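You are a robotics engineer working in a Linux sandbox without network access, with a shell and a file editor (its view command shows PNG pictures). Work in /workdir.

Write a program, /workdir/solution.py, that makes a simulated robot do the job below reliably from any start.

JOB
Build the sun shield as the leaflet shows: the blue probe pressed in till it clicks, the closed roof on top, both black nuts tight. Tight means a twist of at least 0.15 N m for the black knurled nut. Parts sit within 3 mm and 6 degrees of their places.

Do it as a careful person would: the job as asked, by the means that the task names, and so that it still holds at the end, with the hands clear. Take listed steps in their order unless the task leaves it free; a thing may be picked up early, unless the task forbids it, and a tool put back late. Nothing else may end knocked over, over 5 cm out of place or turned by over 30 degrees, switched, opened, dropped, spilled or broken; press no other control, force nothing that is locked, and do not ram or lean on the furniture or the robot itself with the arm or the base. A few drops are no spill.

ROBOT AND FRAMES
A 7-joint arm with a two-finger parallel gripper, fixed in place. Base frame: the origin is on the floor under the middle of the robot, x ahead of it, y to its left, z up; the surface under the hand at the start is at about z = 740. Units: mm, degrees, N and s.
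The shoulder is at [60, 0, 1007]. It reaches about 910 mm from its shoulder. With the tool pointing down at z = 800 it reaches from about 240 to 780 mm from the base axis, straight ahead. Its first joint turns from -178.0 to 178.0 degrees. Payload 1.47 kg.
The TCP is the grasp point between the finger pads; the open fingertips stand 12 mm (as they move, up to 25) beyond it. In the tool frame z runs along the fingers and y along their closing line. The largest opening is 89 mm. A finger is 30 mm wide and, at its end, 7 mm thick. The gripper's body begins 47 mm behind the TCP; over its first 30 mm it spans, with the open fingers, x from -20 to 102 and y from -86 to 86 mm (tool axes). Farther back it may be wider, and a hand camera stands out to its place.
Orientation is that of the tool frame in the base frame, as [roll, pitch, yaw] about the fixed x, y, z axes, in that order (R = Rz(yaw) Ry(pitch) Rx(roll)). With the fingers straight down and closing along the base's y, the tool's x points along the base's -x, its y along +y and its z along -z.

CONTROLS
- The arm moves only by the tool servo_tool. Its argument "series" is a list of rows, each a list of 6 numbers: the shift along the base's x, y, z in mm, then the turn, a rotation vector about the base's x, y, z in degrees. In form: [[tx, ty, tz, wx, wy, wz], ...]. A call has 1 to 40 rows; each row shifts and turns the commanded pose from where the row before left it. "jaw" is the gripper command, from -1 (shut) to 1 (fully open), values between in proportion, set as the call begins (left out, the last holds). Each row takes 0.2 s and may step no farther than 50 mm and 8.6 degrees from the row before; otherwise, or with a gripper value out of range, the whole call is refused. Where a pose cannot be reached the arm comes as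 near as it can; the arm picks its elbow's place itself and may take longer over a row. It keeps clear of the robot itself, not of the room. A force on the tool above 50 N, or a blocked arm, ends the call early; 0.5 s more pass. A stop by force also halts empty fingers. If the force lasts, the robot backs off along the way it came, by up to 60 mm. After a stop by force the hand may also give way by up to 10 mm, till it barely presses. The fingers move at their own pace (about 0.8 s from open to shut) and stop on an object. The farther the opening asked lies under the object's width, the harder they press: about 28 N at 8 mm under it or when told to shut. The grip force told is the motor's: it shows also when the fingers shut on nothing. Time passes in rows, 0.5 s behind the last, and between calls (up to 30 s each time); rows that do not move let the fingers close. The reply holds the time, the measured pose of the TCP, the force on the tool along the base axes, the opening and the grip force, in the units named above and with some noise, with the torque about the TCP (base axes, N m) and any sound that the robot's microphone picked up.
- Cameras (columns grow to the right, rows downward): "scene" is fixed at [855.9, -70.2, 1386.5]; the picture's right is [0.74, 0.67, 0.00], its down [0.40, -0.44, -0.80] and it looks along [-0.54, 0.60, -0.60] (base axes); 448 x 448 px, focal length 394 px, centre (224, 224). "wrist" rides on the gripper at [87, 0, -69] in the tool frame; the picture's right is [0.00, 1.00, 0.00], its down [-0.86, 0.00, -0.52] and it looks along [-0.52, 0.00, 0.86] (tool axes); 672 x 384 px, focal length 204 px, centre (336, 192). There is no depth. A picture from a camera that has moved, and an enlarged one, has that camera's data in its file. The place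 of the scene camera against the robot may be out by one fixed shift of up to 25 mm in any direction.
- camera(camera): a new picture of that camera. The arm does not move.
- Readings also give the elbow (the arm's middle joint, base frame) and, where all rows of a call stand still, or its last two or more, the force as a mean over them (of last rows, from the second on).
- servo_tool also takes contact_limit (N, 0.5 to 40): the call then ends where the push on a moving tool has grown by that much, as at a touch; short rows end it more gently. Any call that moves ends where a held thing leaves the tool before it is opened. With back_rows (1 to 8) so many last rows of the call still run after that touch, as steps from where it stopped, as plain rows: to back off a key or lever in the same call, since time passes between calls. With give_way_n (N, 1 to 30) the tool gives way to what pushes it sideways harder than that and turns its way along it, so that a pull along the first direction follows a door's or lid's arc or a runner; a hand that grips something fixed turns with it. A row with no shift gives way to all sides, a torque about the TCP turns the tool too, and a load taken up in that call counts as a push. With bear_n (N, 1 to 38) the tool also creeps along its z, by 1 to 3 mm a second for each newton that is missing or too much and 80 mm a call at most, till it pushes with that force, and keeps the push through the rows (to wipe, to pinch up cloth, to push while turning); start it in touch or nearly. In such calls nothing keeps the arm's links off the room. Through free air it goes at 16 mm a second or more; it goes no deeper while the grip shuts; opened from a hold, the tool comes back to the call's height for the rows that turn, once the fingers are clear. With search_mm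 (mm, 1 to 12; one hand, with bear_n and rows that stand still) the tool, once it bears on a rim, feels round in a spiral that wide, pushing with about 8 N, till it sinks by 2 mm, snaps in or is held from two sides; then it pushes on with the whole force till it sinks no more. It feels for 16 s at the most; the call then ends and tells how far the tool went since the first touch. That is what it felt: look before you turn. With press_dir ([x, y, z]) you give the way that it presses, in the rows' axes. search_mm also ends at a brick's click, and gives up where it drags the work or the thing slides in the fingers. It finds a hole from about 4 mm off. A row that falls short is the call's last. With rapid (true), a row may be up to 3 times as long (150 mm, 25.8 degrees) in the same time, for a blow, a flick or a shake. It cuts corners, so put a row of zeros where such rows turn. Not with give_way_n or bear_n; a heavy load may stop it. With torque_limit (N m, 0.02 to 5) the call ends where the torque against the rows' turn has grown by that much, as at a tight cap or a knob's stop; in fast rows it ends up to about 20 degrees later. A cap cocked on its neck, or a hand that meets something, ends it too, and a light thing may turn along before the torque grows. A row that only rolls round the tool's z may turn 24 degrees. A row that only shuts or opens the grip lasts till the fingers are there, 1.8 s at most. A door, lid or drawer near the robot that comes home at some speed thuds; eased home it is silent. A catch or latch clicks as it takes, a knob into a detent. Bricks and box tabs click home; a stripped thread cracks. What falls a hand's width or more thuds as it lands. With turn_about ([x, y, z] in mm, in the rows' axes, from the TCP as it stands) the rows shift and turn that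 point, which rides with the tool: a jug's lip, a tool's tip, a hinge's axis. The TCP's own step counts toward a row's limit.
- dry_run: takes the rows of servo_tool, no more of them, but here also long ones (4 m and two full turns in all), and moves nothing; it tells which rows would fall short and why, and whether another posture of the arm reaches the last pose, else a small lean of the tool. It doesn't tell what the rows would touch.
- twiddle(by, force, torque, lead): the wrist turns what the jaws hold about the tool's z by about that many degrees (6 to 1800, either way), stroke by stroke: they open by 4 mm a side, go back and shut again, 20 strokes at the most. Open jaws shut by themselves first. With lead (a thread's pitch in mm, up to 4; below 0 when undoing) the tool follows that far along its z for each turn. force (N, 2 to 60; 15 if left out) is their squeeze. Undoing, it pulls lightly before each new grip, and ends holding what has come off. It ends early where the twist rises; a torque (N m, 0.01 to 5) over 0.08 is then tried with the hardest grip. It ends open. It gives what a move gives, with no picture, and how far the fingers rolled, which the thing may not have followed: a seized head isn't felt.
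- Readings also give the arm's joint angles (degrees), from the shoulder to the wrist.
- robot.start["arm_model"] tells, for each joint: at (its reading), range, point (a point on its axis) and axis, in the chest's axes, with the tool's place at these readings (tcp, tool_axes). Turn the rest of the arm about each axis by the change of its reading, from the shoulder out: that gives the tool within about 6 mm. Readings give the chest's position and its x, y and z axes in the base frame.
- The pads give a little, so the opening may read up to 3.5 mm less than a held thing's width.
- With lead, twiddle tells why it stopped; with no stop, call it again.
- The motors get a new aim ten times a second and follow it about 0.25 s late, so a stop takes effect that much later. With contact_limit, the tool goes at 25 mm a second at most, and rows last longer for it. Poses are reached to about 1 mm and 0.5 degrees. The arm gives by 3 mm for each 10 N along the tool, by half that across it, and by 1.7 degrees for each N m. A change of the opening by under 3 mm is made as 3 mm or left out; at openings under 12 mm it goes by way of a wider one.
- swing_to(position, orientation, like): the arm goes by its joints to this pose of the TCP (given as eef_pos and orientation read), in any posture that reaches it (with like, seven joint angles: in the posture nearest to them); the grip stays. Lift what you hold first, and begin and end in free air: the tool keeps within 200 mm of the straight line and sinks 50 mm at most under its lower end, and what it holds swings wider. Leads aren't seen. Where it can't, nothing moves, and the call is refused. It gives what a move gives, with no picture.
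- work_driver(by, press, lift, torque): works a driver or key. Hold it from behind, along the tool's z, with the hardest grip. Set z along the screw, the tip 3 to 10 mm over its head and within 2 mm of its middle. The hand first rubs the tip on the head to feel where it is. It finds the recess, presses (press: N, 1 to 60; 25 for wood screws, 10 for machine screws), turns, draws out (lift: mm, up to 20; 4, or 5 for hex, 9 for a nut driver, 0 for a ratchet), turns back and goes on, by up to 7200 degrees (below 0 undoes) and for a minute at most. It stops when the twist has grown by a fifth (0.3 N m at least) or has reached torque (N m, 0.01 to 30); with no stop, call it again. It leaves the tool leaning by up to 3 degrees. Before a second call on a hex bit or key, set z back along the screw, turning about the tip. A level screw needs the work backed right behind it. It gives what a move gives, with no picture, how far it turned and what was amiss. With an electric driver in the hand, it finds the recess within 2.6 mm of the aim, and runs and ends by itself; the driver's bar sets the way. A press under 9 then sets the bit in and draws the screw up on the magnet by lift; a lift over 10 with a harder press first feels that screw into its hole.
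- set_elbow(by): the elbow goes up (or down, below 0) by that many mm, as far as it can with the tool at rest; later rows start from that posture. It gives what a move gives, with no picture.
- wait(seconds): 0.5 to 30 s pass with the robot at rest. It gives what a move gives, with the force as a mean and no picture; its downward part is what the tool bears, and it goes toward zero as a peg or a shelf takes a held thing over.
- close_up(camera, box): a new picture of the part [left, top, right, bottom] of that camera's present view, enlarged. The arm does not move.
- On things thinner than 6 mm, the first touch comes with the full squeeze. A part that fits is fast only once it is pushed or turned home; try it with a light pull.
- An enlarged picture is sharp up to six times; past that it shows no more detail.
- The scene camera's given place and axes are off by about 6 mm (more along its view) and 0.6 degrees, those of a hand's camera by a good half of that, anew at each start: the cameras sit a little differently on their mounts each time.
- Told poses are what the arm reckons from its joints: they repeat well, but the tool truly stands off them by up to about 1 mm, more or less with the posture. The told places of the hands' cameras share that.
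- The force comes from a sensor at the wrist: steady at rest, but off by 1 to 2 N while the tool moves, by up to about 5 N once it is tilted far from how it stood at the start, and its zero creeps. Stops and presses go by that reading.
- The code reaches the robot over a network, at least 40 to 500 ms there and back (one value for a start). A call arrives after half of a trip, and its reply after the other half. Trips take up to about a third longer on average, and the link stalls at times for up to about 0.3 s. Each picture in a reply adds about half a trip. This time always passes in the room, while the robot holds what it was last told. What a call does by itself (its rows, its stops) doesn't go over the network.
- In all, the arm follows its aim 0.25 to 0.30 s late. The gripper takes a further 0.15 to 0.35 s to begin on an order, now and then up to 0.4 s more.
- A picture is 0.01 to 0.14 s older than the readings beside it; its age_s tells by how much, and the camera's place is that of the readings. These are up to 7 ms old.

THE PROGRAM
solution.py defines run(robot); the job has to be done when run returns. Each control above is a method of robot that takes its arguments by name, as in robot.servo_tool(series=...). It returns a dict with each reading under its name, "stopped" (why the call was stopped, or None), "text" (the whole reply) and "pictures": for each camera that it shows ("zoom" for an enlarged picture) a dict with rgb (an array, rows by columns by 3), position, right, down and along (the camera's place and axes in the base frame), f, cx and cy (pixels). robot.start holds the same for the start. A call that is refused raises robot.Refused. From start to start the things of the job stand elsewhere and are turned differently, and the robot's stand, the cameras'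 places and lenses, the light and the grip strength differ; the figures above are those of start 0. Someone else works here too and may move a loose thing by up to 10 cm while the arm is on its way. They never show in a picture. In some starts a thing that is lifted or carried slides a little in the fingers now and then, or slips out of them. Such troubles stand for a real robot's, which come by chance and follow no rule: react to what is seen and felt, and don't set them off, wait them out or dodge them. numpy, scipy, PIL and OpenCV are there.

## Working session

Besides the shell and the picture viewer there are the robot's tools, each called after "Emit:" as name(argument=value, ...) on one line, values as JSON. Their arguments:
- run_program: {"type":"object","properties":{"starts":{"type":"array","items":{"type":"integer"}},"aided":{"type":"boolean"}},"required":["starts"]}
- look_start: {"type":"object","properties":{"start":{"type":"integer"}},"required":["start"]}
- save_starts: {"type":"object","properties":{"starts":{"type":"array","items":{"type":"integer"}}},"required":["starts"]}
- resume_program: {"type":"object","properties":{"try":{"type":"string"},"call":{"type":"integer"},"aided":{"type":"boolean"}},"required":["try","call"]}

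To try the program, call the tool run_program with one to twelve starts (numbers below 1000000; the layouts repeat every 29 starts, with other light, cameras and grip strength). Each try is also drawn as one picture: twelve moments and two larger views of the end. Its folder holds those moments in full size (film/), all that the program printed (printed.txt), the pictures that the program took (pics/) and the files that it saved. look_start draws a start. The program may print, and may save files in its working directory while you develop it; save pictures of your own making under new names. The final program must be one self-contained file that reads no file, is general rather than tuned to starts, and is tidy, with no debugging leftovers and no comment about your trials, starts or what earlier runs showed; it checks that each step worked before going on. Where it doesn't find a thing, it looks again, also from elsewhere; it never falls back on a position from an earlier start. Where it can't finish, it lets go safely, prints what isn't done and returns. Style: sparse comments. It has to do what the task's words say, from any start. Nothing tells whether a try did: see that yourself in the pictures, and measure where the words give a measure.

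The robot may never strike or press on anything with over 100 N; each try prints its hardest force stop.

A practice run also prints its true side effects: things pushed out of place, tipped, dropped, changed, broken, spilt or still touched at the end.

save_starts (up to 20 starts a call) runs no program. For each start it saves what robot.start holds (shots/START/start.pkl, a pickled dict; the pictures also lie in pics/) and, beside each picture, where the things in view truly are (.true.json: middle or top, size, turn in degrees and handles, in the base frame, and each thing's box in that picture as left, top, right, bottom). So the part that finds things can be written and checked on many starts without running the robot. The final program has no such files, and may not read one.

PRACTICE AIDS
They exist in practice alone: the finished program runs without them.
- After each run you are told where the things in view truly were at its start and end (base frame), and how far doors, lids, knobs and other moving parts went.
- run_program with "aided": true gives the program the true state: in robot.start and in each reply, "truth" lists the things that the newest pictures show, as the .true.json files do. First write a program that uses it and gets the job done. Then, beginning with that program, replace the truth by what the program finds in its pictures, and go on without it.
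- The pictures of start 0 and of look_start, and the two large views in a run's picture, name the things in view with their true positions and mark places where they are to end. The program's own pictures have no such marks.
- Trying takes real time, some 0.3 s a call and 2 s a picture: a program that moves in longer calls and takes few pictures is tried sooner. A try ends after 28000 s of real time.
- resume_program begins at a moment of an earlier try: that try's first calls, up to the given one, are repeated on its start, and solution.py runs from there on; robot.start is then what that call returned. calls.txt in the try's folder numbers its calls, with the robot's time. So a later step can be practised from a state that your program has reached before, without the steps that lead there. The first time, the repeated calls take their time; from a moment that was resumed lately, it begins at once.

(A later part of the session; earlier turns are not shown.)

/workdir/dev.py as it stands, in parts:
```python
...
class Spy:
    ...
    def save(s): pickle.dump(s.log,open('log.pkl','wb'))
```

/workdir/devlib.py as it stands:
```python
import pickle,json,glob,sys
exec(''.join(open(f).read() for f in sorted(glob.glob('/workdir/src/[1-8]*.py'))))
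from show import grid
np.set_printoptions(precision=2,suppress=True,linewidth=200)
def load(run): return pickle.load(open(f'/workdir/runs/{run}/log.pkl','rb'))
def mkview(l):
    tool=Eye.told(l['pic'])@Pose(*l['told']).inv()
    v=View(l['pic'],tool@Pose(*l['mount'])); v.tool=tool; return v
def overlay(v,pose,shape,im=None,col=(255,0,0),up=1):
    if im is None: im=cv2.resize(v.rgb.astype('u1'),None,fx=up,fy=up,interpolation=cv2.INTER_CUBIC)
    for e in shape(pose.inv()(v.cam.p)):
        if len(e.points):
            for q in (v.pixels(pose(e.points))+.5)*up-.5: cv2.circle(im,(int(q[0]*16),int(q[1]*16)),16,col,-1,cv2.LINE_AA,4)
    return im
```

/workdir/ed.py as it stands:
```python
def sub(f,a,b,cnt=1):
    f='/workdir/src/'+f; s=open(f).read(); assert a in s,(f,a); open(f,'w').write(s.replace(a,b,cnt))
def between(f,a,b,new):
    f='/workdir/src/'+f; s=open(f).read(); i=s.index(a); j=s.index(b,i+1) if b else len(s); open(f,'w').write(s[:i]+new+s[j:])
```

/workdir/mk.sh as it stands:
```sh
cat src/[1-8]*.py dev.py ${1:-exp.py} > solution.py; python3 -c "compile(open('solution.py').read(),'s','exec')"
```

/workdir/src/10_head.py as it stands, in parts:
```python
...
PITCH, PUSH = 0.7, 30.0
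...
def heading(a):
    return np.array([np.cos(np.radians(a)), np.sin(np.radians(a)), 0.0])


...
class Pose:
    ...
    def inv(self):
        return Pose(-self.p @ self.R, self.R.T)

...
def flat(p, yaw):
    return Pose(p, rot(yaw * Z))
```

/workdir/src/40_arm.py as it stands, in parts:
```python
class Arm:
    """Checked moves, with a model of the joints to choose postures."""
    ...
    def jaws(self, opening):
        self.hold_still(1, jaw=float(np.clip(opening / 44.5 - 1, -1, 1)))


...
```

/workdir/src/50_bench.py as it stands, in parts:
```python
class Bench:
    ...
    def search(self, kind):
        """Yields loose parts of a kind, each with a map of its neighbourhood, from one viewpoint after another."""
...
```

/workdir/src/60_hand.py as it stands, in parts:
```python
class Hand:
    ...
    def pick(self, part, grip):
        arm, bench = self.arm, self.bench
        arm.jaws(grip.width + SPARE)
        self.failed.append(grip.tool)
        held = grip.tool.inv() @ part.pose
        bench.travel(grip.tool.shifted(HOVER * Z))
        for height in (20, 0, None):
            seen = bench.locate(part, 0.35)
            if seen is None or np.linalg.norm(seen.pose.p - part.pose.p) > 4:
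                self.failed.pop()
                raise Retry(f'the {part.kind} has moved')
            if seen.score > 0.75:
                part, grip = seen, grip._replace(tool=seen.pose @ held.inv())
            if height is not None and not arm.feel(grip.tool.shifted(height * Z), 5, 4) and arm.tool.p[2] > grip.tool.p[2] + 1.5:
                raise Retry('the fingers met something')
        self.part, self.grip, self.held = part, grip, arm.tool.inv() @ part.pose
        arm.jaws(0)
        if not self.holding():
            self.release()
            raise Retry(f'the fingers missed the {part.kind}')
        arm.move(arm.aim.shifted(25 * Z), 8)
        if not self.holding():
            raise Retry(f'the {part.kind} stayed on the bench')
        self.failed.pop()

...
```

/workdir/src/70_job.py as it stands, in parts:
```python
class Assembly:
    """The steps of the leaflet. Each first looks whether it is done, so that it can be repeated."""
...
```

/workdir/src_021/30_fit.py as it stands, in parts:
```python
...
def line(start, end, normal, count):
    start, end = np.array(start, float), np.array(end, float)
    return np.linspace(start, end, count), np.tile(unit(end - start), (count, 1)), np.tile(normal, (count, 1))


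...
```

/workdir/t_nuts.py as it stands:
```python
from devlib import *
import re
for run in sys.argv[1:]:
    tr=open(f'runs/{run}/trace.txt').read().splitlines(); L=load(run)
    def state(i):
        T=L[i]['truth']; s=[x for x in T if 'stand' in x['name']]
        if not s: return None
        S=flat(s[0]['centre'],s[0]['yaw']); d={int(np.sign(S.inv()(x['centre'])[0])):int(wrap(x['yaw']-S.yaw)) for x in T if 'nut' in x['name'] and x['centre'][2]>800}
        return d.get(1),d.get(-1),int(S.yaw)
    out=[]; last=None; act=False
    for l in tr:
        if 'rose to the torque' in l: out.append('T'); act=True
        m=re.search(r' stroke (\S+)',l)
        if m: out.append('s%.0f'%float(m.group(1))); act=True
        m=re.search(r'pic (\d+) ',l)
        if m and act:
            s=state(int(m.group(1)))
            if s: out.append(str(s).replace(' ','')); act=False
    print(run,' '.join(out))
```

```bash
cd /workdir && cat src/70_job.py
```

```text
class Assembly:
    """The steps of the leaflet. Each first looks whether it is done, so that it can be repeated."""

    def __init__(self, robot):
        self.robot = robot
        self.bench = Bench(robot)
        self.hand = Hand(self.bench)
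        self.arm, self.eye = self.bench.arm, self.bench.eye
        self.note = self.bench.note

    def facing_out(self, yaw):
        """Of a heading and its opposite, the one that points farther away from the robot."""
        return min((yaw, yaw + 180), key=lambda head: abs(wrap(head - self.arm.side(self.bench.stand.p))))

    def along_rods(self):
        return self.facing_out(self.bench.stand.yaw)

    def across_rods(self):
        return self.facing_out(self.bench.stand.yaw + 90)

    def upright(self, place, head):
        """A seat at `place` for the held round part, rolled so that the hand points towards `head`."""
        R = attitude(head) @ self.hand.held.R
        swing = np.cross(R[:, 2], Z)
        angle = np.degrees(np.arctan2(np.linalg.norm(swing), R[2, 2]))
        return Pose(place, rot(angle * unit(swing + 1e-12)) @ R)

    def height(self):
        """The held part's height over the bench."""
        return (self.arm.tool @ self.hand.held).p[2] - self.bench.level

    def over(self, seat, height, dx=0, dy=0, turn=0):
        """The tool pose that holds the part at a height over its seat."""
        place = self.bench.point(seat.p + self.bench.stand.R @ [dx, dy, 0], height)
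        return Pose(place, rot(turn * Z) @ seat.R) @ self.hand.held.inv()

    def enter(self, seat, mouth, force, depth):
        """Feels for the held part's way into its seat, which it meets at height `mouth`."""
        arm, hand = self.arm, self.hand
        arm.tare()
        for offset in np.array(SEARCH, float):
            for _ in range(3):
                hand.measure()
                arm.settle(self.over(seat, mouth + 2.5, *offset))
                arm.press(force, depth + 3.5)
                self.note('enter', offset, self.bench.stand.inv()((arm.tool @ hand.held).p), arm.force - arm.idle)
                if not hand.holding():
                    raise Retry(f'the {hand.part.kind} slipped out')
                if self.height() < mouth - depth:
                    return
                side = (arm.force - arm.idle) @ self.bench.stand.R * [1, 1, 0]
                arm.move(self.over(seat, mouth + 3, *offset))
                if np.linalg.norm(side) < 1.5:
                    break
                offset = offset + 0.8 * unit(side)
        raise Retry(f'the {hand.part.kind} did not find its way in')

    def sink(self, height, limit):
        self.arm.lower(self.arm.tool.p[2] + height - self.height(), limit)
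        self.note('sink', self.bench.stand.inv()((self.arm.tool @ self.hand.held).p), self.arm.force - self.arm.idle)

    def probe_gap(self):
        """How far the probe in the socket stands above its home, or None if the socket is empty."""
        bench, head = self.bench, self.across_rods()
        bench.track_stand(head)
        self.arm.jaws(89)
        bench.travel(self.eye.facing(bench.stand(PROBE_HOME * Z), attitude(head, 5), 260, 38))
        view = self.eye.close(bench.stand(55 * Z), 48)
        socket = fit_lying(view, stand_shape, bench.stand)[0].shifted(SOCKET_H * Z)

        def fitted(gap):
            probe = Pose((PROBE_HOME - SOCKET_H + gap) * Z)
            x, match = adjust(lambda x: [(view, view.cam, socket.nudged(x) @ probe, probe_shape)],
                              [0.3, 0.05, 3, 3, 5, 0.1], (5, 2.5, 1.2, 0.7))
            self.note('probe gap', gap, bench.stand.inv()(socket.p), x, match)
            self.robot.log[-1]['fit'] = ('probe', (socket.nudged(x) @ probe).p, (socket.nudged(x) @ probe).R)
            return match, gap + x[2]

        match, gap = max(fitted(gap) for gap in (0, 4, 8))
        return gap if match > 0.5 else None

    def plug_in(self):
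        arm, bench, hand = self.arm, self.bench, self.hand
        bench.track_stand(self.across_rods())
        hand.fetch('probe')
        head, mouth = self.across_rods(), SOCKET_H + PLUG_END
        bench.travel(self.over(self.upright(bench.stand.p, head), mouth + 12))
        # Seeing the socket in the same picture as the probe cancels the arm's error in this posture.
        stand, match = fit_lying(hand.measure(), stand_shape, bench.stand)
        self.note('socket', bench.stand.inv()(stand.p), match)
        if match < 0.3:
            raise Retry('the stand has moved')
        self.enter(self.upright(stand.p - 0.3 * heading(head), head), mouth, 9, 2.5)
        arm.press(PUSH, 12)
        self.note('pressed', stand.inv()((arm.tool @ hand.held).p), arm.clicks)
        hand.release()
        arm.move(arm.aim.shifted(-20 * heading(head) + 10 * Z), 10)

    def press_probe(self, gap):
        """Takes the standing probe by its cap, with the fingertips over its shoulder, and pushes."""
        arm, bench = self.arm, self.bench
        shoulder = bench.stand((PROBE_HOME + gap + 13) * Z)
        arm.jaws(24)
        bench.travel(pinch(shoulder, shoulder[2], self.along_rods(), 0, 12, 0))
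        arm.tare()
        arm.jaws(0)
        arm.press(PUSH, gap + 6)
        self.note('pressed', bench.stand.inv()(arm.tool([0,0,24.9])), arm.clicks)
        arm.jaws(24)

    def insert_probe(self, again):
        gap = self.probe_gap() if again else None
        if gap is None:
            self.arm.clicks = 0
            self.plug_in()
            gap = self.probe_gap()
        if gap is not None and (gap > 2 or not self.arm.clicks):
            self.press_probe(gap)
            gap = self.probe_gap()
        if gap is None or gap > 2:
            raise Retry('the probe is not home')

    def shell_on(self, kind):
        """Whether the next shell lies in its place."""
        bench = self.bench
        view = bench.track_stand(self.along_rods())
        seat = bench.shell_seat(bench.stacked)
        pose, match = fit(view, KINDS[kind].shape, seat, [2, 2, 4, 1, 1, 2])
        self.note('seated?', kind, seat.inv()(pose.p), rotvec(pose.R @ seat.R.T), match)
        self.robot.log[-1]['fit'] = (kind, pose.p, pose.R)
        return match > 0.5 and np.abs(pose.p - seat.p).max() < 3 and pose.R[2, 2] > 0.997

    def stack(self, kind, again):
        bench, hand = self.bench, self.hand
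        if not (again and self.shell_on(kind)):
            head = self.along_rods()
            bench.track_stand(head)
            hand.fetch(kind)
            seat = bench.shell_seat(bench.stacked)
            if (seat @ hand.held.inv()).R[:, 0] @ heading(head) < 0:
                seat = flat(seat.p, seat.yaw + 180)
            bench.travel(self.over(seat, ROD_H + 19))
            bench.check_stand()
            self.enter(seat, ROD_H, 4, 2.5)
            self.sink(seat.p[2] - bench.level - 3, 5)
            if self.height() > seat.p[2] - bench.level + 8:
                raise Retry(f'the {kind} does not go down')
            hand.release()
            if not self.shell_on(kind):
                raise Retry(f'the {kind} is not in its place')
        bench.stacked += 1

    def nut_on(self, x):
        """The pose of the nut on the rod at x, or None if the rod is bare."""
        bench = self.bench
        bench.track_stand(self.across_rods())
        seat = Pose(bench.stand([x, 0, ROOF_TOP]))
        bench.travel(self.eye.facing(seat(8 * Z), attitude(self.across_rods()), 190, 35))
        return self.see_nut(seat, (2, 11))

    def see_nut(self, guess, lifts=(0,)):
        view = self.eye.close(guess(10 * Z), 24)
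        pose, match = max((fit(view, nut_shape, guess.shifted(lift * Z), [0.7, 0.7, 3, 0.5, 0.5, 0.1]) for lift in lifts),
                          key=lambda result: result[1])
        self.note('nut', self.bench.stand.inv()(pose.p), rotvec(pose.R), match)
        self.robot.log[-1]['fit'] = ('nut', pose.p, pose.R)
        return Pose(pose.p) if match > 0.5 else None

    def set_nut(self, x):
        bench, hand = self.bench, self.hand
        head = self.across_rods()
        bench.track_stand(head)
        hand.fetch('nut')
        seat = self.upright(bench.stand([x, 0, ROD_H]) - 0.4 * heading(head), head)
        bench.travel(self.over(seat, ROD_H + 19))
        bench.check_stand()
        self.enter(seat, ROD_H, 4, 4.5)
        self.sink(ROOF_TOP, 4)
        hand.measure()
        if self.height() > ROD_H - 3.5 or np.linalg.norm(((self.arm.tool @ hand.held).p - seat.p)[:2]) > 4:
            raise Retry('the nut does not go on')
        hand.release()

    def tighten(self, grip):
        """Turns until the nut withstands the full twist. Bearing down keeps the loose stand from turning along."""
        arm, turned = self.arm, 0
        for _ in range(5):
            # The knurl has eight flats, which grip best.
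            arm.settle(Pose(grip.p, rot(-(turned % 45) * Z) @ grip.R))
            arm.tare()
            zero = arm.reply['wrist_torque'][2]
            arm.jaws(0)
            if not arm.laden():
                raise Retry('the fingers missed the nut')
            twist = arm.hold_still(bear_n=BEAR)['wrist_torque'][2] - zero
            start, side = arm.tool, (arm.force - arm.idle)[:2]
            rows = [[*(0.15 * side).tolist(), 0, 0, 0, 0]] + [[0, 0, 0, 0, 0, -3]] * 20
            reply = arm.read(self.robot.servo_tool(series=rows, bear_n=BEAR, torque_limit=max(TIGHT - twist, 0.15)))
            stroke = wrap(start.yaw - arm.tool.yaw)
            self.note('stroke', stroke, twist, arm.tool.p - grip.p, reply['stopped'])
            arm.jaws(24 + SPARE)
            arm.go(arm.aim.shifted(4 * Z))
            arm.aim = arm.tool
            if 'torque grew' in reply['text'] and stroke < 8:
                return True
            turned += stroke - 2
        return False

    def screw(self, nut):
        arm, bench = self.arm, self.bench
        head = self.across_rods()
        arm.jaws(24 + SPARE)
        bench.travel(pinch(nut.p, nut.p[2] + 5, head, 0, 24, 0))
        bites = False
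        for _ in range(16):
            nut = self.see_nut(nut)
            if nut is None:
                raise Retry('the nut is out of sight')
            grip = pinch(nut.p, nut.p[2] + 4, head, 0, 24, 0)
            if bites and self.tighten(grip):
                return
            arm.settle(grip)
            bites = 'rose to the torque' in arm.read(self.robot.twiddle(by=360, torque=BITE, lead=PITCH))['text']
            arm.aim = arm.tool
            arm.glide(Pose(arm.aim.p, grip.R))
            nut = nut.shifted(-PITCH * Z)
        raise Retry('the nut does not get tight')

    def fasten(self, x, again):
        nut = self.nut_on(x) if again else None
        if nut is None:
            self.set_nut(x)
            nut = self.nut_on(x)
        if nut is None:
            raise Retry('the nut is not on its rod')
        self.screw(nut)
        nut = self.nut_on(x)
        if nut is None or nut.p[2] > self.bench.level + ROOF_TOP + 2:
            raise Retry('the nut is not down on the roof')

    def steps(self):
        return [('finding the stand', lambda again: self.bench.find_stand()),
                ('the probe', self.insert_probe),
                ('the first ring', partial(self.stack, 'ring')),
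                ('the second ring', partial(self.stack, 'ring')),
                ('the third ring', partial(self.stack, 'ring')),
                ('the roof', partial(self.stack, 'roof')),
                ('the first nut', partial(self.fasten, ROD_X)),
                ('the second nut', partial(self.fasten, -ROD_X))]

    def attempt(self, name, step):
        for count in range(ATTEMPTS):
            try:
                self.hand.empty()
                return step(count > 0)
            except (Retry, self.robot.Refused) as trouble:
                print(f'Trouble with {name}: {trouble}.')
        raise GiveUp('too many attempts failed')

    def withdraw(self):
        for action in (self.hand.empty, self.hand.set_down_here, self.bench.rise):
            with suppress(Retry, GiveUp, self.robot.Refused):
                action()


def run(robot):
    job = Assembly(robot)
    steps = job.steps()
    try:
        while steps:
            job.attempt(*steps[0])
            del steps[0]
        print('The sun shield is built.')
    except GiveUp as reason:
        print(f'Stopped, as {reason}. Not done: {", ".join(name for name, _ in steps)}.')
    job.withdraw()
```

```bash
cd /workdir && ls runs | tail -15; python3 t_nuts.py $(ls runs|grep ^027); cat exp.py dev.py
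```

```text
026_start67
026_start68
026_start69
027_start59
027_start61
027_start65
027_start66
027_start87
027_start88
027_start89
027_start90
027_start91
027_start92
027_start93
027_start94
027_start59 T (-65,None,-45) s26 s3 (-72,None,-45) T (-71,-168,-45) s24 s1 (-72,164,-45)
027_start61 T (151,None,-45) s54 s11 s7 (114,None,-45) T (114,75,-45) s45 s4 (114,44,-45)
027_start65 T (78,None,-45) s38 s6 (49,None,-45) T (49,63,-43) s46 s10 s4 (49,33,-43)
027_start66 T (-76,None,-45) s52 s3 (-96,None,-45) T (-96,34,-43) s39 s2 (-96,7,-45)
027_start87 T (135,None,-46) s33 s9 s2 (97,None,-46) T (97,-58,-46) s22 s8 s2 (98,-71,-46)
027_start88 T (-73,None,-45) s56 s4 (-102,None,-45) T (-102,-150,-45) s39 s4 (-103,-176,-43)
027_start89 T (172,None,-46) s23 s3 (158,None,-46) T (159,164,-45) s30 s4 (158,148,-43)
027_start90 T (151,None,-45) s52 s9 s3 (121,None,-45) T (121,82,-45) s39 s8 (121,49,-46)
027_start91 T (143,None,-45) s23 s4 (113,None,-45) T (113,148,-45) s27 s2 (113,118,-45)
027_start92 T (-4,None,-45) s42 s2 (-41,None,-45) T (-41,-59,-43) s20 s13 s3 (-41,-75,-46)
027_start93 T (79,None,-45) s35 s2 (55,None,-45) T (56,-2,-45) s27 s2 (56,-27,-45)
027_start94 T (82,None,-45) s45 s3 (44,None,-45) T (44,80,-45) s60 s60 s60 s60 s60 (45,159,-45) T (44,68,-43) s45 s9 s2 (45,38,-43)
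final_run=run
def run(robot):
    spy=Spy(robot); init=Assembly.__init__
    def hook(self,r): init(self,r); spy.job=self
    Assembly.__init__=hook
    try: final_run(spy)
    finally:
        Assembly.__init__=init; spy.save()


# ---- development harness ----
import pickle
np.set_printoptions(precision=2,suppress=True,linewidth=200)
SKIP=('t','eef_pos','orientation','ft_force','wrist_torque','grip_width','finger_force','joint angles','elbow','chest position','chest axes',"joints allow a turn about the tool's z of",'mean force')
class Spy:
    def __init__(s,robot):
        s._r=robot; s.start=robot.start; s.Refused=robot.Refused; s.log=[]; s.state=robot.start; s.n=0; s.out=open('trace.txt','w'); s.truth=robot.start.get('truth'); s.job=None
    def __getattr__(s,name):
        def call(**kw):
            import sys
            r=getattr(s._r,name)(**kw); s.n+=1
            fr=sys._getframe(1); st=[]
            while fr and len(st)<4: st.append(fr.f_code.co_name); fr=fr.f_back
            if r.get('truth') is not None: s.truth=r['truth']
            if 'eef_pos' in r:
                s.state=r; extra=[l for l in r['text'].split('\n') if l.split(':')[0] not in SKIP]
                o={k:(np.round(v,2).tolist() if not isinstance(v,(str,bool)) else v) for k,v in kw.items() if k not in('series','position','orientation','like')}
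                print(s.n,r['t'],name[:5],'<'.join(st[:3]),o or '',r['eef_pos'],r['orientation'],'F',r.get('mean force',r['ft_force']),r['wrist_torque'],'w',r['grip_width'],r['finger_force'],np.round(r['joint angles']).astype(int),extra or '',file=s.out,flush=True)
            for k,p in r['pictures'].items():
                m=s.job.eye.mount if s.job else None
                s.log.append(dict(n=s.n,tag='%d %s'%(s.n,st[2] if st[1] in('close','wide') else st[1]),pic=p,state={k:v for k,v in s.state.items() if k!='pictures'},truth=r.get('truth'),mount=m and (m.p,m.R),told=m and (s.job.eye.told_mount.p,s.job.eye.told_mount.R)))
                print(s.n,'   pic',len(s.log)-1,'<'.join(st[:3]),file=s.out,flush=True)
            return r
        return call
    def save(s): pickle.dump(s.log,open('log.pkl','wb'))
```

```bash
cd /workdir && r=$(ls -d runs/027*87* | head -1); echo $r; cat $r/printed.txt | head -40; grep -n "held" $r/trace.txt | head -30
```

```text
runs/027_start87
Trouble with the first ring: the ring sits badly in the fingers.
The sun shield is built.
83:98.1 held [ 0.75 -0.1  25.23] [ 0.26  0.11 -0.15 -0.05 -0.23 -0.03] 0.8552631578947368 [ 0.26  0.11 -0.15 -0.05 -0.23 -0.03] 0.8552631578947368
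87:99.6 held [ 0.83  0.01 25.29] [ 0.09  0.   -0.14 -0.04 -0.14 -0.03] 0.8421052631578947 [ 0.09  0.   -0.14 -0.04 -0.14 -0.03] 0.8421052631578947
152:169.2 held [ 5.    2.   22.41] [-5.84 -0.28  6.6  -0.31 -3.74 -0.72] 0.5125 [-5.88 -0.3   6.67 -0.31 -3.84 -0.78] 0.5375
196:225.1 held [ 3.98 -0.08 22.91] [ 1.58  0.11 -0.82  0.    0.2   0.08] 0.78125 [ 1.58  0.11 -0.82  0.    0.2   0.08] 0.78125
249:281.4 held [ 4.49 -0.01 23.01] [ 1.15  0.04 -0.89 -0.01  0.32  0.31] 0.7625 [ 1.15  0.04 -0.88 -0.01  0.32  0.31] 0.7625
302:337.1 held [ 4.36 -0.5  23.41] [ 0.74  0.51 -0.78  0.05  0.3  -0.05] 0.775 [ 0.7   0.52 -0.75  0.05  0.28 -0.05] 0.775
352:386.8 held [ 4.78  0.36 22.91] [ 0.83 -0.3  -0.72 -0.01  0.25  0.02] 0.7727272727272727 [ 0.77 -0.29 -0.67 -0.02  0.22  0.02] 0.7803030303030303
404:433.9 held [-11.28  -0.09  28.8 ] [-0.47  0.24  1.67  0.05  7.3   0.01] 0.58 [-0.42  0.21  2.26  0.04 10.99  0.01] 0.63
420:448.0 held [-11.75   0.15  30.47] [ 0.12 -0.01 -1.3  -0.01 -5.44 -0.  ] 0.68 [-0.05 -0.02 -0.72 -0.   -3.28 -0.  ] 0.69
537:689.5 held [-0.67  0.38 27.4 ] [ 0.12 -0.24  0.12 -0.06 -0.38 -0.  ] 0.66 [ 0.12 -0.24  0.12 -0.06 -0.4  -0.  ] 0.66
553:703.3 held [-0.55  0.14 27.53] [-0.04 -0.02  0.19 -0.02  0.24 -0.  ] 0.9 [-0.04 -0.02  0.19 -0.02  0.23 -0.  ] 0.9
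```

```bash
cd /workdir && sed -n 130,175p runs/027_start87/trace.txt | cut -c1-260; echo; grep -n "twidd\|stroke" runs/027_start94/trace.txt | cut -c1-420 | tail -22
```

```text
104 141.6 servo hold_still<jaws<pick {'jaw': 0.46} [476.9, 502.9, 945.5] [-179.9, -15.9, 50.3] F [0.56, 0.05, -0.6] [0.0, 0.08, 0.01] w 64.7 0.1 [50 25  1 92  0 47  0] 
105 143.4 swing swing<travel<pick  [496.6, 531.0, 946.0] [-179.9, -0.1, 22.3] F [-0.3, -0.3, 0.0] [0.05, -0.03, -0.01] w 64.7 0.0 [52 52 -3 44  3 85 27] 
106 149.6 servo feel<travel<pick {'contact_limit': 6} [510.2, 550.1, 808.2] [-179.9, -0.1, 22.4] F [0.1, -0.3, -0.1] [0.03, 0.03, 0.0] w 64.7 0.1 [52 63 -3 45  2 71 27] 
107    pic 35 close<locate<pick
149.6 locate ring [515.74 551.42 740.69] [0.09 0.42 0.  ] 0.96875
108 151.7 servo feel<pick<fetch {'contact_limit': 5} [510.6, 551.3, 783.8] [-179.9, -0.1, 22.4] F [0.2, -0.1, -0.1] [0.01, 0.05, 0.0] w 64.7 0.1 [52 65 -2 46  2 69 28] 
109    pic 36 close<locate<pick
151.7 locate ring [515.69 551.59 740.69] [-0.04  0.17  0.  ] 0.99375
110 153.6 servo feel<pick<fetch {'contact_limit': 5} [510.1, 551.3, 763.1] [-179.9, -0.1, 22.4] F [0.2, 0.2, -0.6] [-0.03, 0.04, 0.0] w 64.7 0.1 [52 67 -2 46  2 67 28] 
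111    pic 37 close<locate<pick
153.6 locate ring [515.5  551.4  740.69] [-0.19 -0.19  0.  ] 0.925
112 155.4 servo hold_still<jaws<pick {'jaw': -1.0} [510.1, 551.2, 763.6] [-179.9, -0.1, 22.4] F [0.2, -0.08, 0.18] [0.0, 0.06, 0.0] w 56.0 27.6 [52 67 -2 47  2 67 28] 
113 156.8 servo go<move<pick  [509.9, 550.6, 787.9] [180.0, 0.0, 22.4] F [0.0, 0.0, -0.7] [0.0, 0.02, -0.01] w 56.0 28.0 [52 65 -2 46  2 69 28] 
114 158.4 servo go<rise<travel  [510.3, 551.3, 812.1] [-179.9, -0.1, 22.4] F [0.2, 0.0, -0.2] [0.0, 0.04, 0.0] w 56.0 27.8 [52 63 -2 45  2 72 28] 
115 160.9 servo go<rise<travel  [495.6, 532.5, 944.3] [-179.9, -0.1, 22.4] F [0.1, -0.4, -0.3] [0.05, 0.03, -0.01] w 56.0 27.7 [52 52 -2 44  2 84 28] 
116 163.4 servo go<<genexpr><glide  [474.6, 476.1, 944.4] [-179.8, 0.2, 78.6] F [0.3, 0.1, -0.2] [-0.04, 0.07, 0.0] w 56.0 27.9 [ 44  34   8  74  -4  73 -27] 
117 166.0 servo go<<genexpr><glide  [453.5, 418.9, 944.2] [-179.8, -0.1, 134.8] F [0.2, 0.1, -0.1] [-0.02, 0.06, 0.0] w 56.0 28.0 [ 32  22  17  93  -7  66 -84] 
118 168.0 servo feel<travel<stack {'contact_limit': 6} [454.0, 419.0, 911.0] [-179.8, -0.1, 134.7] F [0.2, -0.2, -0.1] [0.04, 0.04, 0.0] w 56.0 27.5 [ 32  24  17  96  -8  62 -83] 
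119    pic 38 close<check_stand<stack
168.0 check [0.14 0.04 0.  ] 0.3157894736842105
120 169.2 servo hold_still<tare<enter  [453.9, 419.0, 910.9] [-179.8, -0.1, 134.7] F [0.06, -0.17, -0.12] [-0.01, 0.02, 0.0] w 56.0 28.1 [ 32  24  17  96  -8  62 -83] 
121    pic 39 close<measure<enter
169.2 held [ 5.    2.   22.41] [-5.84 -0.28  6.6  -0.31 -3.74 -0.72] 0.5125 [-5.88 -0.3   6.67 -0.31 -3.84 -0.78] 0.5375
122 170.9 servo go<rise<travel  [454.1, 419.1, 944.5] [-179.8, -0.1, 134.7] F [0.3, 0.0, -0.3] [-0.01, 0.06, -0.01] w 56.0 27.9 [ 32  22  18  93  -7  66 -84] 
123 173.3 servo go<<genexpr><glide  [392.2, 452.6, 944.6] [-179.7, -0.2, 78.6] F [0.2, 0.0, -0.3] [0.0, 0.04, -0.01] w 56.0 27.5 [ 42  19  13  97  -4  65 -22] 
124 175.7 servo go<<genexpr><glide  [330.3, 487.9, 945.0] [-179.9, 0.2, 22.5] F [0.4, 0.1, -0.2] [-0.01, 0.07, 0.0] w 56.0 27.6 [53 18  9 98 -3 65 40] 
125 181.9 servo feel<travel<put_down {'contact_limit': 6} [330.3, 487.6, 807.3] [-179.9, 0.2, 22.7] F [0.0, -0.1, 0.0] [0.03, 0.01, 0.0] w 56.0 27.9 [ 53  28   8 107  -5  45  42] 
126 186.1 servo feel<put_down<empty {'contact_limit': 4} [330.3, 488.1, 763.5] [-179.9, -0.1, 22.6] F [0.1, -0.2, 0.5] [0.03, 0.02, 0.0] w 56.0 28.1 [ 54  33   8 107  -6  40  43] ["stopped in row 16: the force on the tool changed by as much as was asked; the c
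186.1 put down [331.21 487.28 764.26] [-0.91  0.82 -0.76]
127 187.3 servo hold_still<jaws<release {'jaw': 0.46} [329.4, 487.5, 763.7] [-179.9, -0.1, 22.6] F [0.12, -0.07, 0.14] [0.01, 0.06, 0.0] w 64.7 0.1 [ 54  33   8 108  -6  40  43] 
128 189.5 servo go<rise<put_down  [329.8, 487.3, 945.7] [-179.9, -0.1, 22.7] F [0.2, -0.3, -0.7] [0.05, 0.05, -0.01] w 64.7 0.0 [52 18 10 98 -3 64 41] 
129 193.0 swing swing<travel<view_stand  [510.4, 367.9, 964.5] [-179.9, -4.0, 135.1] F [-0.3, 0.0, -0.3] [0.01, -0.04, -0.01] w 64.7 0.2 [ 36  22   2  88   3  70 -98] 
130    pic 40 close<view_stand<track_stand
193.0 track [0.21 0.07 0.  ] -0.10352433407291528 0.9693877551020408
193.0 seated? ring [-2.94 -2.95 -6.72] [0.15 0.11 0.12] 0.2375
131 193.9 swing swing<travel<view_stand  [510.3, 368.2, 964.8] [-179.9, -4.0, 135.0] F [0.1, -0.2, -0.4] [0.03, 0.04, 0.0] w 64.7 0.3 [ 36  22   2  88   3  70 -98] 
132    pic 41 close<view_stand<track_stand
193.9 track [-0.11 -0.19  0.  ] 0.07175936588609488 0.9693877551020408
133 196.8 swing swing<travel<look_down  [412.7, 376.7, 1069.9] [180.0, -16.0, 46.8] F [0.7, 0.2, -0.3] [-0.01, 0.1, 0.01] w 64.7 0.0 [ 45  -6   2 111   0  58   0] 
134    pic 42 wide<search<fetch
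135 198.9 swing swing<travel<look_down  [306.0, 436.5, 945.4] [179.8, -15.9, 60.7] F [0.4, 0.3, -0.7] [0.0, 0.05, 0.01] w 64.7 0.1 [ 51  -3   9 129   0  38   0] 
136    pic 43 close<locate<search
198.9 locate ring [335.2  490.63 740.69] [-0.15 -0.23  0.  ] 1.0
137    pic 44 wide<search<fetch
198.9 grip ring 56 True 0 0.8 22.680251653633544
138 200.0 servo hold_still<jaws<pick {'jaw': 0.46} [306.1, 436.4, 945.7] [179.9, -16.0, 60.7] F [0.45, 0.1, -0.59] [0.02, 0.04, 0.01] w 64.7 0.0 [ 51  -3   9 129   1  38  -1] 

398:304 477.6 twidd screw<fasten<attempt {'by': 360, 'torque': 0.13, 'lead': 0.7} [404.3, 401.6, 891.3] [179.6, 0.0, 45.1] F [-0.86, -0.14, 0.11] [0.04, -0.11, 0.02] w 35.2 0.2 [ 36  16  15 110  -6  55   8] ['fingers rolled: 360.0', 'strokes: 4']
406:311 510.2 twidd screw<fasten<attempt {'by': 360, 'torque': 0.13, 'lead': 0.7} [404.9, 401.7, 891.2] [179.8, 0.5, 44.9] F [-0.57, 0.06, 0.35] [-0.02, -0.11, 0.02] w 35.2 0.0 [ 33  17  18 109  -7  55   9] ['fingers rolled: 360.0', 'strokes: 4']
414:318 542.7 twidd screw<fasten<attempt {'by': 360, 'torque': 0.13, 'lead': 0.7} [405.0, 401.9, 890.1] [179.9, -0.5, 45.4] F [-0.57, -0.31, 0.31] [0.07, -0.09, 0.02] w 35.2 0.1 [ 31  16  20 110  -7  54   9] ['fingers rolled: 360.0', 'strokes: 4']
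422:325 575.8 twidd screw<fasten<attempt {'by': 360, 'torque': 0.13, 'lead': 0.7} [405.0, 401.4, 889.0] [179.9, 0.3, 45.0] F [-0.16, -0.09, 0.35] [0.0, -0.04, 0.02] w 35.2 0.1 [ 30  17  21 110  -7  55  10] ['fingers rolled: 360.0', 'strokes: 4']
427:329 614.0 twidd screw<fasten<attempt {'by': 360, 'torque': 0.13, 'lead': 0.7} [404.8, 401.1, 886.9] [180.0, 0.6, 67.2] F [-0.66, -0.13, 0.47] [0.02, -0.11, 0.02] w 35.6 0.0 [ 27  18  24 110  -9  55 -12] ['fingers rolled: 331.0', 'strokes: 5', 'stopped: the twist at the wrist rose to the torque asked for']
439:629.4 stroke 45.30000000000001 -0.05 [1.04 0.57 0.04] stopped in row 17: the torque grew by the amount asked; the commanded pose is now the measured one
447:637.4 stroke 3.3000000000000114 -0.05 [ 0.84  0.37 -0.46] stopped in row 4: the torque grew by the amount asked; the commanded pose is now the measured one
521:401 713.6 twidd screw<fasten<attempt {'by': 360, 'torque': 0.13, 'lead': 0.7} [361.1, 443.1, 891.0] [179.3, -0.4, 37.5] F [-0.58, -0.29, 0.74] [0.04, -0.1, 0.01] w 35.6 0.1 [ 56  17   0 109  -1  54  19] ['fingers rolled: 8.0', 'strokes: 2', 'stopped: the twist at the wrist rose to the torque asked for']
530:724.3 stroke 60.0 -0.02 [-0.11  0.52 -0.16] None
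539:738.0 stroke 59.69999999999999 -0.01 [-0.51  0.62  0.24] None
547:751.1 stroke 59.69999999999999 0.019999999999999997 [-0.11  0.82 -0.86] None
555:763.9 stroke 60.0 0.0 [-0.01  0.12  0.44] None
563:778.2 stroke 59.60000000000002 -0.02 [-0.91  0.62 -0.36] None
570:444 814.4 twidd screw<fasten<attempt {'by': 360, 'torque': 0.13, 'lead': 0.7} [361.5, 443.4, 892.3] [179.5, -0.6, 45.3] F [-0.92, -0.03, 0.92] [-0.02, -0.15, 0.02] w 38.0 0.1 [ 42  17  16 109  -6  54  15] ['fingers rolled: 360.0', 'strokes: 4']
578:451 847.5 twidd screw<fasten<attempt {'by': 360, 'torque': 0.13, 'lead': 0.7} [361.4, 443.3, 889.7] [-179.8, 0.4, 45.2] F [-0.89, -0.28, 0.9] [0.06, -0.12, 0.02] w 38.0 0.1 [ 38  18  19 108  -7  55  15] ['fingers rolled: 360.0', 'strokes: 4']
586:458 881.2 twidd screw<fasten<attempt {'by': 360, 'torque': 0.13, 'lead': 0.7} [361.2, 443.9, 888.3] [179.6, 0.0, 45.1] F [-0.75, 0.07, 0.94] [0.01, -0.1, 0.02] w 38.0 0.1 [ 37  18  21 108  -8  55  17] ['fingers rolled: 360.0', 'strokes: 4']
592:463 913.9 twidd screw<fasten<attempt {'by': 360, 'torque': 0.13, 'lead': 0.7} [361.1, 443.5, 888.4] [179.5, -0.3, 45.3] F [-0.71, 0.07, 0.79] [-0.01, -0.13, 0.02] w 38.0 0.0 [ 36  18  22 108  -9  55  17] ['fingers rolled: 360.0', 'strokes: 4']
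597:467 945.1 twidd screw<fasten<attempt {'by': 360, 'torque': 0.13, 'lead': 0.7} [361.6, 443.9, 888.1] [-179.6, 0.4, 45.2] F [-0.68, 0.27, 0.89] [-0.05, -0.09, 0.02] w 38.0 0.0 [ 35  19  23 108  -8  55  16] ['fingers rolled: 360.0', 'strokes: 4']
604:473 963.5 twidd screw<fasten<attempt {'by': 360, 'torque': 0.13, 'lead': 0.7} [360.9, 444.0, 887.3] [180.0, -0.1, -50.5] F [-0.65, 0.48, 0.91] [-0.03, -0.09, 0.02] w 37.6 0.1 [ 47  18  10 108  -4  54 109] ['fingers rolled: 84.0', 'strokes: 3', 'stopped: the twist at the wrist rose to the torque asked for']
616:980.3 stroke 45.0 0.0 [ 0.32  0.69 -1.59] stopped in row 17: the torque grew by the amount asked; the commanded pose is now the measured one
624:989.4 stroke 9.0 -0.05 [-0.48  0.39 -0.69] stopped in row 5: the torque grew by the amount asked; the commanded pose is now the measured one
632:998.6 stroke 1.5999999999999943 0.049999999999999996 [-0.28  0.69  0.61] stopped in row 4: the torque grew by the amount asked; the commanded pose is now the measured one
```

```bash
cd /workdir && for r in runs/02[2-7]*; do if grep -q "Trouble\|Stopped" $r/printed.txt; then echo "$r: $(grep 'Trouble\|Stopped' $r/printed.txt | tr '\n' '|' | cut -c1-400)"; fi; done; ls runs | grep -c "^02[2-7]"; grep -n "left the tool" runs/02*/trace.txt | cut -c1-330
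```

```text
runs/026_start1: Trouble with the roof: the roof has moved.|
runs/026_start34: Trouble with the probe: the probe has moved.|
runs/026_start35: Trouble with the second ring: the ring has moved.|
runs/026_start60: Trouble with the third ring: the ring has moved.|
runs/026_start64: Trouble with the first nut: a move fell short.|
runs/026_start66: Trouble with the first ring: the ring has moved.|Trouble with the first nut: the nut is not on its rod.|Trouble with the first nut: the nut did not find its way in.|Trouble with the first nut: a move fell short.|Trouble with the first nut: the nut is not on its rod.|Stopped, as no loose nut was found. Not done: the first nut, the second nut, checking the first nut, checking the second nut.|
runs/026_start67: Trouble with the first ring: it slipped out of the fingers.|Trouble with the second ring: it slipped out of the fingers.|Trouble with the second ring: it slipped out of the fingers.|Stopped, as no loose ring was found. Not done: the third ring, the roof, the first nut, the second nut, checking the first nut, checking the second nut.|
runs/026_start68: Trouble with the probe: it slipped out of the fingers.|
runs/027_start59: Trouble with the third ring: it slipped out of the fingers.|
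runs/027_start65: Trouble with the third ring: the ring has moved.|
runs/027_start87: Trouble with the first ring: the ring sits badly in the fingers.|
runs/027_start88: Trouble with the probe: the probe has moved.|
runs/027_start89: Trouble with the first ring: the ring has moved.|
runs/027_start90: Trouble with the first ring: the ring has moved.|
runs/027_start91: Trouble with the first nut: the nut has moved.|
runs/027_start92: Trouble with the first nut: the nut has moved.|
28
runs/020_start1/trace.txt:330:330 713.9 servo go<rise<travel  [380.2, 238.2, 943.1] [180.0, 0.0, 29.9] F [0.2, -0.5, 0.1] [0.07, 0.03, 0.02] w 0.0 19.9 [ 32 -12   4 134   1  58   6] ['heard: thud', 'stopped in row 7: the held thing left the tool; the commanded pose is now the measured one']
runs/020_start10/trace.txt:323:323 608.7 swing swing<travel<view_stand  [387.0, 343.0, 967.5] [-179.5, -2.7, 38.4] F [-1.4, 5.0, 3.5] [-0.51, -0.08, 0.01] w 0.0 22.9 [ 47  -1  -1 119   0  60   8] ['heard: thud', 'stopped: the held thing left the tool; the commanded pose is now the measured one']
runs/020_start7/trace.txt:370:370 727.9 servo go<rise<travel  [347.8, 620.8, 863.5] [179.8, -0.3, 60.1] F [1.0, 0.2, 1.6] [-0.01, 0.16, -0.01] w 0.0 19.8 [64 50  3 60 -2 70  6] ['stopped in row 4: the held thing left the tool; the commanded pose is now the measured one']
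runs/021_start10/trace.txt:185:185 270.8 servo go<move<pick  [337.9, 546.8, 788.1] [-179.9, 0.1, 49.8] F [0.3, -0.1, -1.0] [0.0, 0.04, -0.02] w 40.1 1.7 [62 40  1 91 -1 50 14] ['stopped in row 4: the held thing left the tool; the commanded pose is now the measured one']
runs/021_start34/trace.txt:131:131 247.7 servo go<rise<travel  [312.6, 545.1, 936.2] [179.9, -0.1, 57.4] F [0.3, 0.5, 0.6] [-0.04, 0.04, 0.01] w 22.5 2.3 [64 27  2 86 -1 67  8] ['heard: thud', 'stopped in row 7: the held thing left the tool; the commanded pose is now the measured one']
runs/021_start34/trace.txt:270:270 512.3 servo go<rise<travel  [523.4, 289.6, 893.4] [180.0, -0.2, 30.1] F [0.2, -0.4, 0.5] [0.05, 0.03, 0.01] w 0.0 19.1 [ 31  18   1 106   0  56   2] ['stopped in row 5: the held thing left the tool; the commanded pose is now the measured one']
runs/021_start35/trace.txt:169:169 259.3 servo go<<genexpr><glide  [404.8, 412.6, 944.2] [179.8, 0.0, 55.8] F [-0.3, -0.2, 0.1] [0.02, -0.07, 0.01] w 39.2 2.0 [ 51  14  -1 103   0  63  -6] ['heard: thud', 'stopped in row 5: the held thing left the tool; the commanded pose is now the measured one']
runs/021_start35/trace.txt:363:363 676.8 servo go<rise<travel  [342.1, 354.8, 866.8] [-179.9, -0.1, 45.1] F [-0.6, -0.2, -0.3] [0.0, -0.1, 0.01] w 0.0 20.9 [ 47   5   4 129   0  46   7] ['stopped in row 4: the held thing left the tool; the commanded pose is now the measured one']
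runs/021_start37/trace.txt:277:277 420.3 servo go<rise<travel  [547.4, 627.1, 909.0] [-180.0, -21.9, 60.0] F [0.9, 0.6, 0.3] [-0.13, 0.13, 0.01] w 0.0 22.6 [ 51  61   2  41   2  56 -10] ['heard: thud', 'stopped in row 4: the held thing left the tool; the commanded pose is now the measured one']
runs/021_start4/trace.txt:43:43 63.9 servo go<rise<travel  [239.5, 511.0, 946.5] [-179.8, 0.0, 60.2] F [-0.2, -0.1, 0.1] [0.02, -0.02, 0.0] w 0.0 20.9 [ 67  15   4 102  -1  63  11] ['heard: thud', 'stopped in row 7: the held thing left the tool; the commanded pose is now the measured one']
runs/021_start4/trace.txt:228:228 393.6 servo go<<genexpr><glide  [256.3, 596.5, 943.6] [-180.0, -0.2, 37.3] F [-0.6, -0.5, -0.5] [0.09, -0.09, -0.01] w 5.6 2.6 [66 33  8 76 -5 72 37] ['heard: thud', 'stopped in row 7: the held thing left the tool; the commanded pose is now the measured one']
runs/026_start67/trace.txt:141:112 214.0 servo go<rise<travel  [523.5, 472.8, 944.9] [179.8, 0.0, 29.5] F [-0.2, 0.3, 0.4] [-0.05, -0.03, 0.0] w 0.0 12.8 [45 42  1 60 -1 78 16] ['heard: thud', 'stopped in row 7: the held thing left the tool; the commanded pose is now the measured one']
runs/026_start67/trace.txt:222:172 327.7 servo go<<genexpr><glide  [264.7, 547.2, 945.5] [179.9, -0.4, 89.8] F [0.5, -0.3, 0.3] [0.03, 0.05, 0.0] w 14.0 2.8 [ 66  23   4  91  -2  66 -19] ['heard: thud', 'stopped in row 8: the held thing left the tool; the commanded pose is now the measured one']
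runs/026_start67/trace.txt:253:193 365.6 servo go<rise<travel  [250.2, 553.6, 865.5] [179.8, -0.2, 84.1] F [0.4, -0.1, -0.3] [-0.01, 0.04, 0.01] w 0.0 1.6 [ 71  28   0  97   0  55 -13] ['stopped in row 4: the held thing left the tool; the commanded pose is now the measured one']
runs/026_start68/trace.txt:53:45 60.1 servo feel<travel<put_down {'contact_limit': 6} [505.3, 383.5, 895.7] [180.0, 0.0, 140.5] F [0.1, 0.2, 0.0] [-0.03, 0.01, 0.0] w 0.0 22.8 [ 38  26   4  94  -2  60 -98] ['heard: thud', 'stopped in row 11: the held thing left the tool; the commanded pose is now the measured one']
runs/027_start59/trace.txt:246:190 272.0 servo go<<genexpr><glide  [398.9, 488.1, 944.5] [179.8, 0.1, 97.5] F [-0.1, 0.0, 0.0] [0.0, -0.02, 0.01] w 2.8 2.1 [ 51  25   6  87  -3  68 -40] ['heard: thud', 'stopped in row 7: the held thing left the tool; the commanded pose is now the measured one']
```

```bash
cd /workdir && cat part_hist.py; python3 - <<'E'
import pickle,re,glob,numpy as np
np.set_printoptions(precision=0,suppress=True,linewidth=200)
for f in sorted(glob.glob('runs/02*/trace.txt')):
    L=[l for l in open(f) if 'left the tool' in l]
    if not L: continue
    try: log=pickle.load(open(f.replace('trace.txt','log.pkl'),'rb'))
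    except Exception as e: print(f,e); continue
    for l in L:
        n=int(l.split()[0]); pos=re.search(r'\[([-\d., ]+)\]',l).group(1)
        before={}; after={}
        for e in log:
            if not e.get('truth'): continue
            for t in e['truth']:
                k=t.get('name')
                if e['n']<n: before[k]=t
                elif e['n']<n+14: after.setdefault(k,t)
        print(f[5:-10],n,pos)
        for k in after:
            a=after[k]; b=before.get(k)
            pa=np.array(a.get('middle',a.get('top'))); pb=np.array(b.get('middle',b.get('top'))) if b else pa*0
            if np.linalg.norm(pa-pb)>3: print('     ',k,pb,'->',pa,a.get('size'),{x:a[x] for x in a if x not in('name','middle','size','box','top')})
E
```

```text
from devlib import *
run,key,lo,hi=sys.argv[1],sys.argv[2],int(sys.argv[3]),int(sys.argv[4])
last=None
for i,l in enumerate(load(run)):
    if lo<=l['n']<=hi:
        s=sorted((x['centre'],x['yaw'],x['tilt']) for x in (l['truth'] or []) if key in x['name'])
        if s!=last: print(i,l['tag'],s)
        last=s
020_start1 330 380.2, 238.2, 943.1Traceback (most recent call last):
  File "<stdin>", line 21, in <module>
TypeError: unsupported operand type(s) for -: 'NoneType' and 'NoneType'
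```

```bash
cd /workdir && python3 - <<'E'
import pickle,re,glob,numpy as np
np.set_printoptions(precision=0,suppress=True,linewidth=200)
for f in sorted(glob.glob('runs/02*/trace.txt')):
    L=[l for l in open(f) if 'left the tool' in l]
    if not L: continue
    try: log=pickle.load(open(f.replace('trace.txt','log.pkl'),'rb'))
    except Exception as e: print(f,e); continue
    for l in L:
        n=int(l.split()[0]); pos=re.search(r'\[([-\d., ]+)\]',l).group(1)
        before={}; after={}
        for e in log:
            if not e.get('truth'): continue
            for j,t in enumerate(e['truth']):
                k=t.get('name')
                if e['n']<n: before[k]=t
                elif e['n']<n+14: after.setdefault(k,t)
        print(f[5:-10],n,pos)
        for k in after:
            a=after[k]; b=before.get(k)
            pa=np.array(a['centre']); pb=np.array(b['centre']) if b else pa*0
            if np.linalg.norm(pa-pb)>3: print('     ',k,pb,'->',pa,'tilt',a.get('tilt'))
E
```

```text
020_start1 330 380.2, 238.2, 943.1
      white louvre ring [313. 423. 831.] -> [314. 422. 795.] tilt 0
      black knurled nut [334. 401. 865.] -> [377. 236. 747.] tilt 0
020_start10 323 387.0, 343.0, 967.5
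      white louvre ring [349. 387. 831.] -> [349. 387. 813.] tilt 0
      black knurled nut [370. 366. 865.] -> [  46. -212.   58.] tilt 90
020_start7 370 347.8, 620.8, 863.5
      white louvre ring [384. 423. 813.] -> [384. 422. 795.] tilt 0
      black knurled nut [405. 401. 865.] -> [347. 622. 747.] tilt 0
021_start10 185 337.9, 546.8, 788.1
      white louvre ring [340. 551. 749.] -> [348. 387. 813.] tilt 0
      black knurled nut [460. 338. 747.] -> [509. 318. 747.] tilt 0
021_start34 131 312.6, 545.1, 936.2
      white louvre ring [418. 387. 795.] -> [207. 510. 749.] tilt 0
      black knurled nut [524. 290. 747.] -> [269. 433. 747.] tilt 0
      green cell [236. 834. 790.] -> [212. 810. 790.] tilt 0
021_start34 270 523.4, 289.6, 893.4
      white louvre ring [418. 387. 795.] -> [418. 388. 831.] tilt 0
      black knurled nut [524. 290. 747.] -> [269. 433. 747.] tilt 0
021_start35 169 404.8, 412.6, 944.2
      white louvre ring [380. 446. 749.] -> [489. 317. 795.] tilt 0
      black knurled nut [556. 222. 747.] -> [342. 356. 747.] tilt 0
      green cell [307. 764. 790.] -> [283. 740. 790.] tilt 0
021_start35 363 342.1, 354.8, 866.8
      white louvre ring [490. 316. 831.] -> [490. 316. 795.] tilt 0
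      black knurled nut [511. 295. 865.] -> [343. 356. 747.] tilt 0
021_start37 277 547.4, 627.1, 909.0
      white louvre ring [454. 493. 831.] -> [454. 494. 813.] tilt 0
      black knurled nut [561. 302. 747.] -> [550. 629. 747.] tilt 0
021_start4 43 239.5, 511.0, 946.5
      white louvre ring [312. 385. 749.] -> [154. 549. 749.] tilt 0
      black knurled nut [475. 422. 747.] -> [349. 305. 747.] tilt 0
021_start4 228 256.3, 596.5, 943.6
      white louvre ring [383. 494. 795.] -> [383. 494. 813.] tilt 0
      black knurled nut [475. 422. 747.] -> [349. 305. 747.] tilt 0
026_start67 112 523.5, 472.8, 944.9
      white louvre ring [529. 475. 749.] -> [193. 586. 749.] tilt 0
      black knurled nut [489. 393. 747.] -> [444. 306. 747.] tilt 0
      green cell [201. 940. 790.] -> [177. 916. 790.] tilt 0
026_start67 172 264.7, 547.2, 945.5
      white louvre ring [442. -79.   9.] -> [250. 559. 749.] tilt 0
      black knurled nut [489. 393. 747.] -> [444. 306. 747.] tilt 0
      green cell [201. 940. 790.] -> [177. 916. 790.] tilt 0
026_start67 193 250.2, 553.6, 865.5
      white louvre ring [442. -79.   9.] -> [251. 560. 749.] tilt 0
      black knurled nut [489. 393. 747.] -> [444. 306. 747.] tilt 0
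      green cell [201. 940. 790.] -> [177. 916. 790.] tilt 0
026_start68 45 505.3, 383.5, 895.7
      white louvre ring [340. 551. 749.] -> [203. 457. 749.] tilt 0
      blue air probe [447. 260. 747.] -> [540. 354. 748.] tilt 90
      black knurled nut [460. 338. 747.] -> [509. 318. 747.] tilt 0
027_start59 190 398.9, 488.1, 944.5
      white louvre ring [453. 534. 749.] -> [313. 423. 795.] tilt 0
      black knurled nut [440. 295. 747.] -> [380. 238. 747.] tilt 0
```

```bash
cd /workdir && cp -r src src_027 && python3 - <<'E'
from ed import *
sub('src/60_hand.py',"""        self.part, self.grip, self.held = part, grip, arm.tool.inv() @ part.pose
        arm.jaws(0)
""","""        # The fingers centre the part along their closing line.
        held.p[::2] = arm.tool.inv()(part.pose.p)[::2]
        self.part, self.grip, self.held = part, grip, held
        arm.jaws(0)
""")
E
cat > exp_rec.py <<'E'
final_run=run
def run(robot):
    spy=Spy(robot); init=Assembly.__init__
    def hook(self,r): init(self,r); spy.job=self
    Assembly.__init__=hook
    rng=np.random.default_rng(int(abs(robot.start['eef_pos'][0])*10))
    def corrupt(b,why):
        d=rng.uniform(10,100)*heading(rng.uniform(0,360)); a=rng.uniform(-25,25)
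        print(why,'corrupt',d,a,'true',b.stand.p,b.stand.yaw)
        b.stand=flat(b.stand.p+d,b.stand.yaw+a)
    att=Assembly.attempt
    def attempt(self,name,step):
        if name!='finding the stand': corrupt(self.bench,name)
        att(self,name,step)
        print('   after',self.bench.stand.p,self.bench.stand.yaw)
    Assembly.attempt=attempt
    pr=Arm.press; st={'weak':True}
    def press(self,force,depth):
        if force==PUSH and st['weak']: st['weak']=False; return
        return pr(self,force,depth)
    Arm.press=press
    try: final_run(spy)
    finally:
        Assembly.__init__=init; Assembly.attempt=att; Arm.press=pr; spy.save()
E
sh mk.sh exp_rec.py
```

```text
Traceback (most recent call last):
  File "<stdin>", line 2, in <module>
  File "/workdir/ed.py", line 2, in sub
    f='/workdir/src/'+f; s=open(f).read(); assert a in s,(f,a); open(f,'w').write(s.replace(a,b,cnt))
                           ~~~~^^^
FileNotFoundError: [Errno 2] No such file or directory: '/workdir/src/src/60_hand.py'
```

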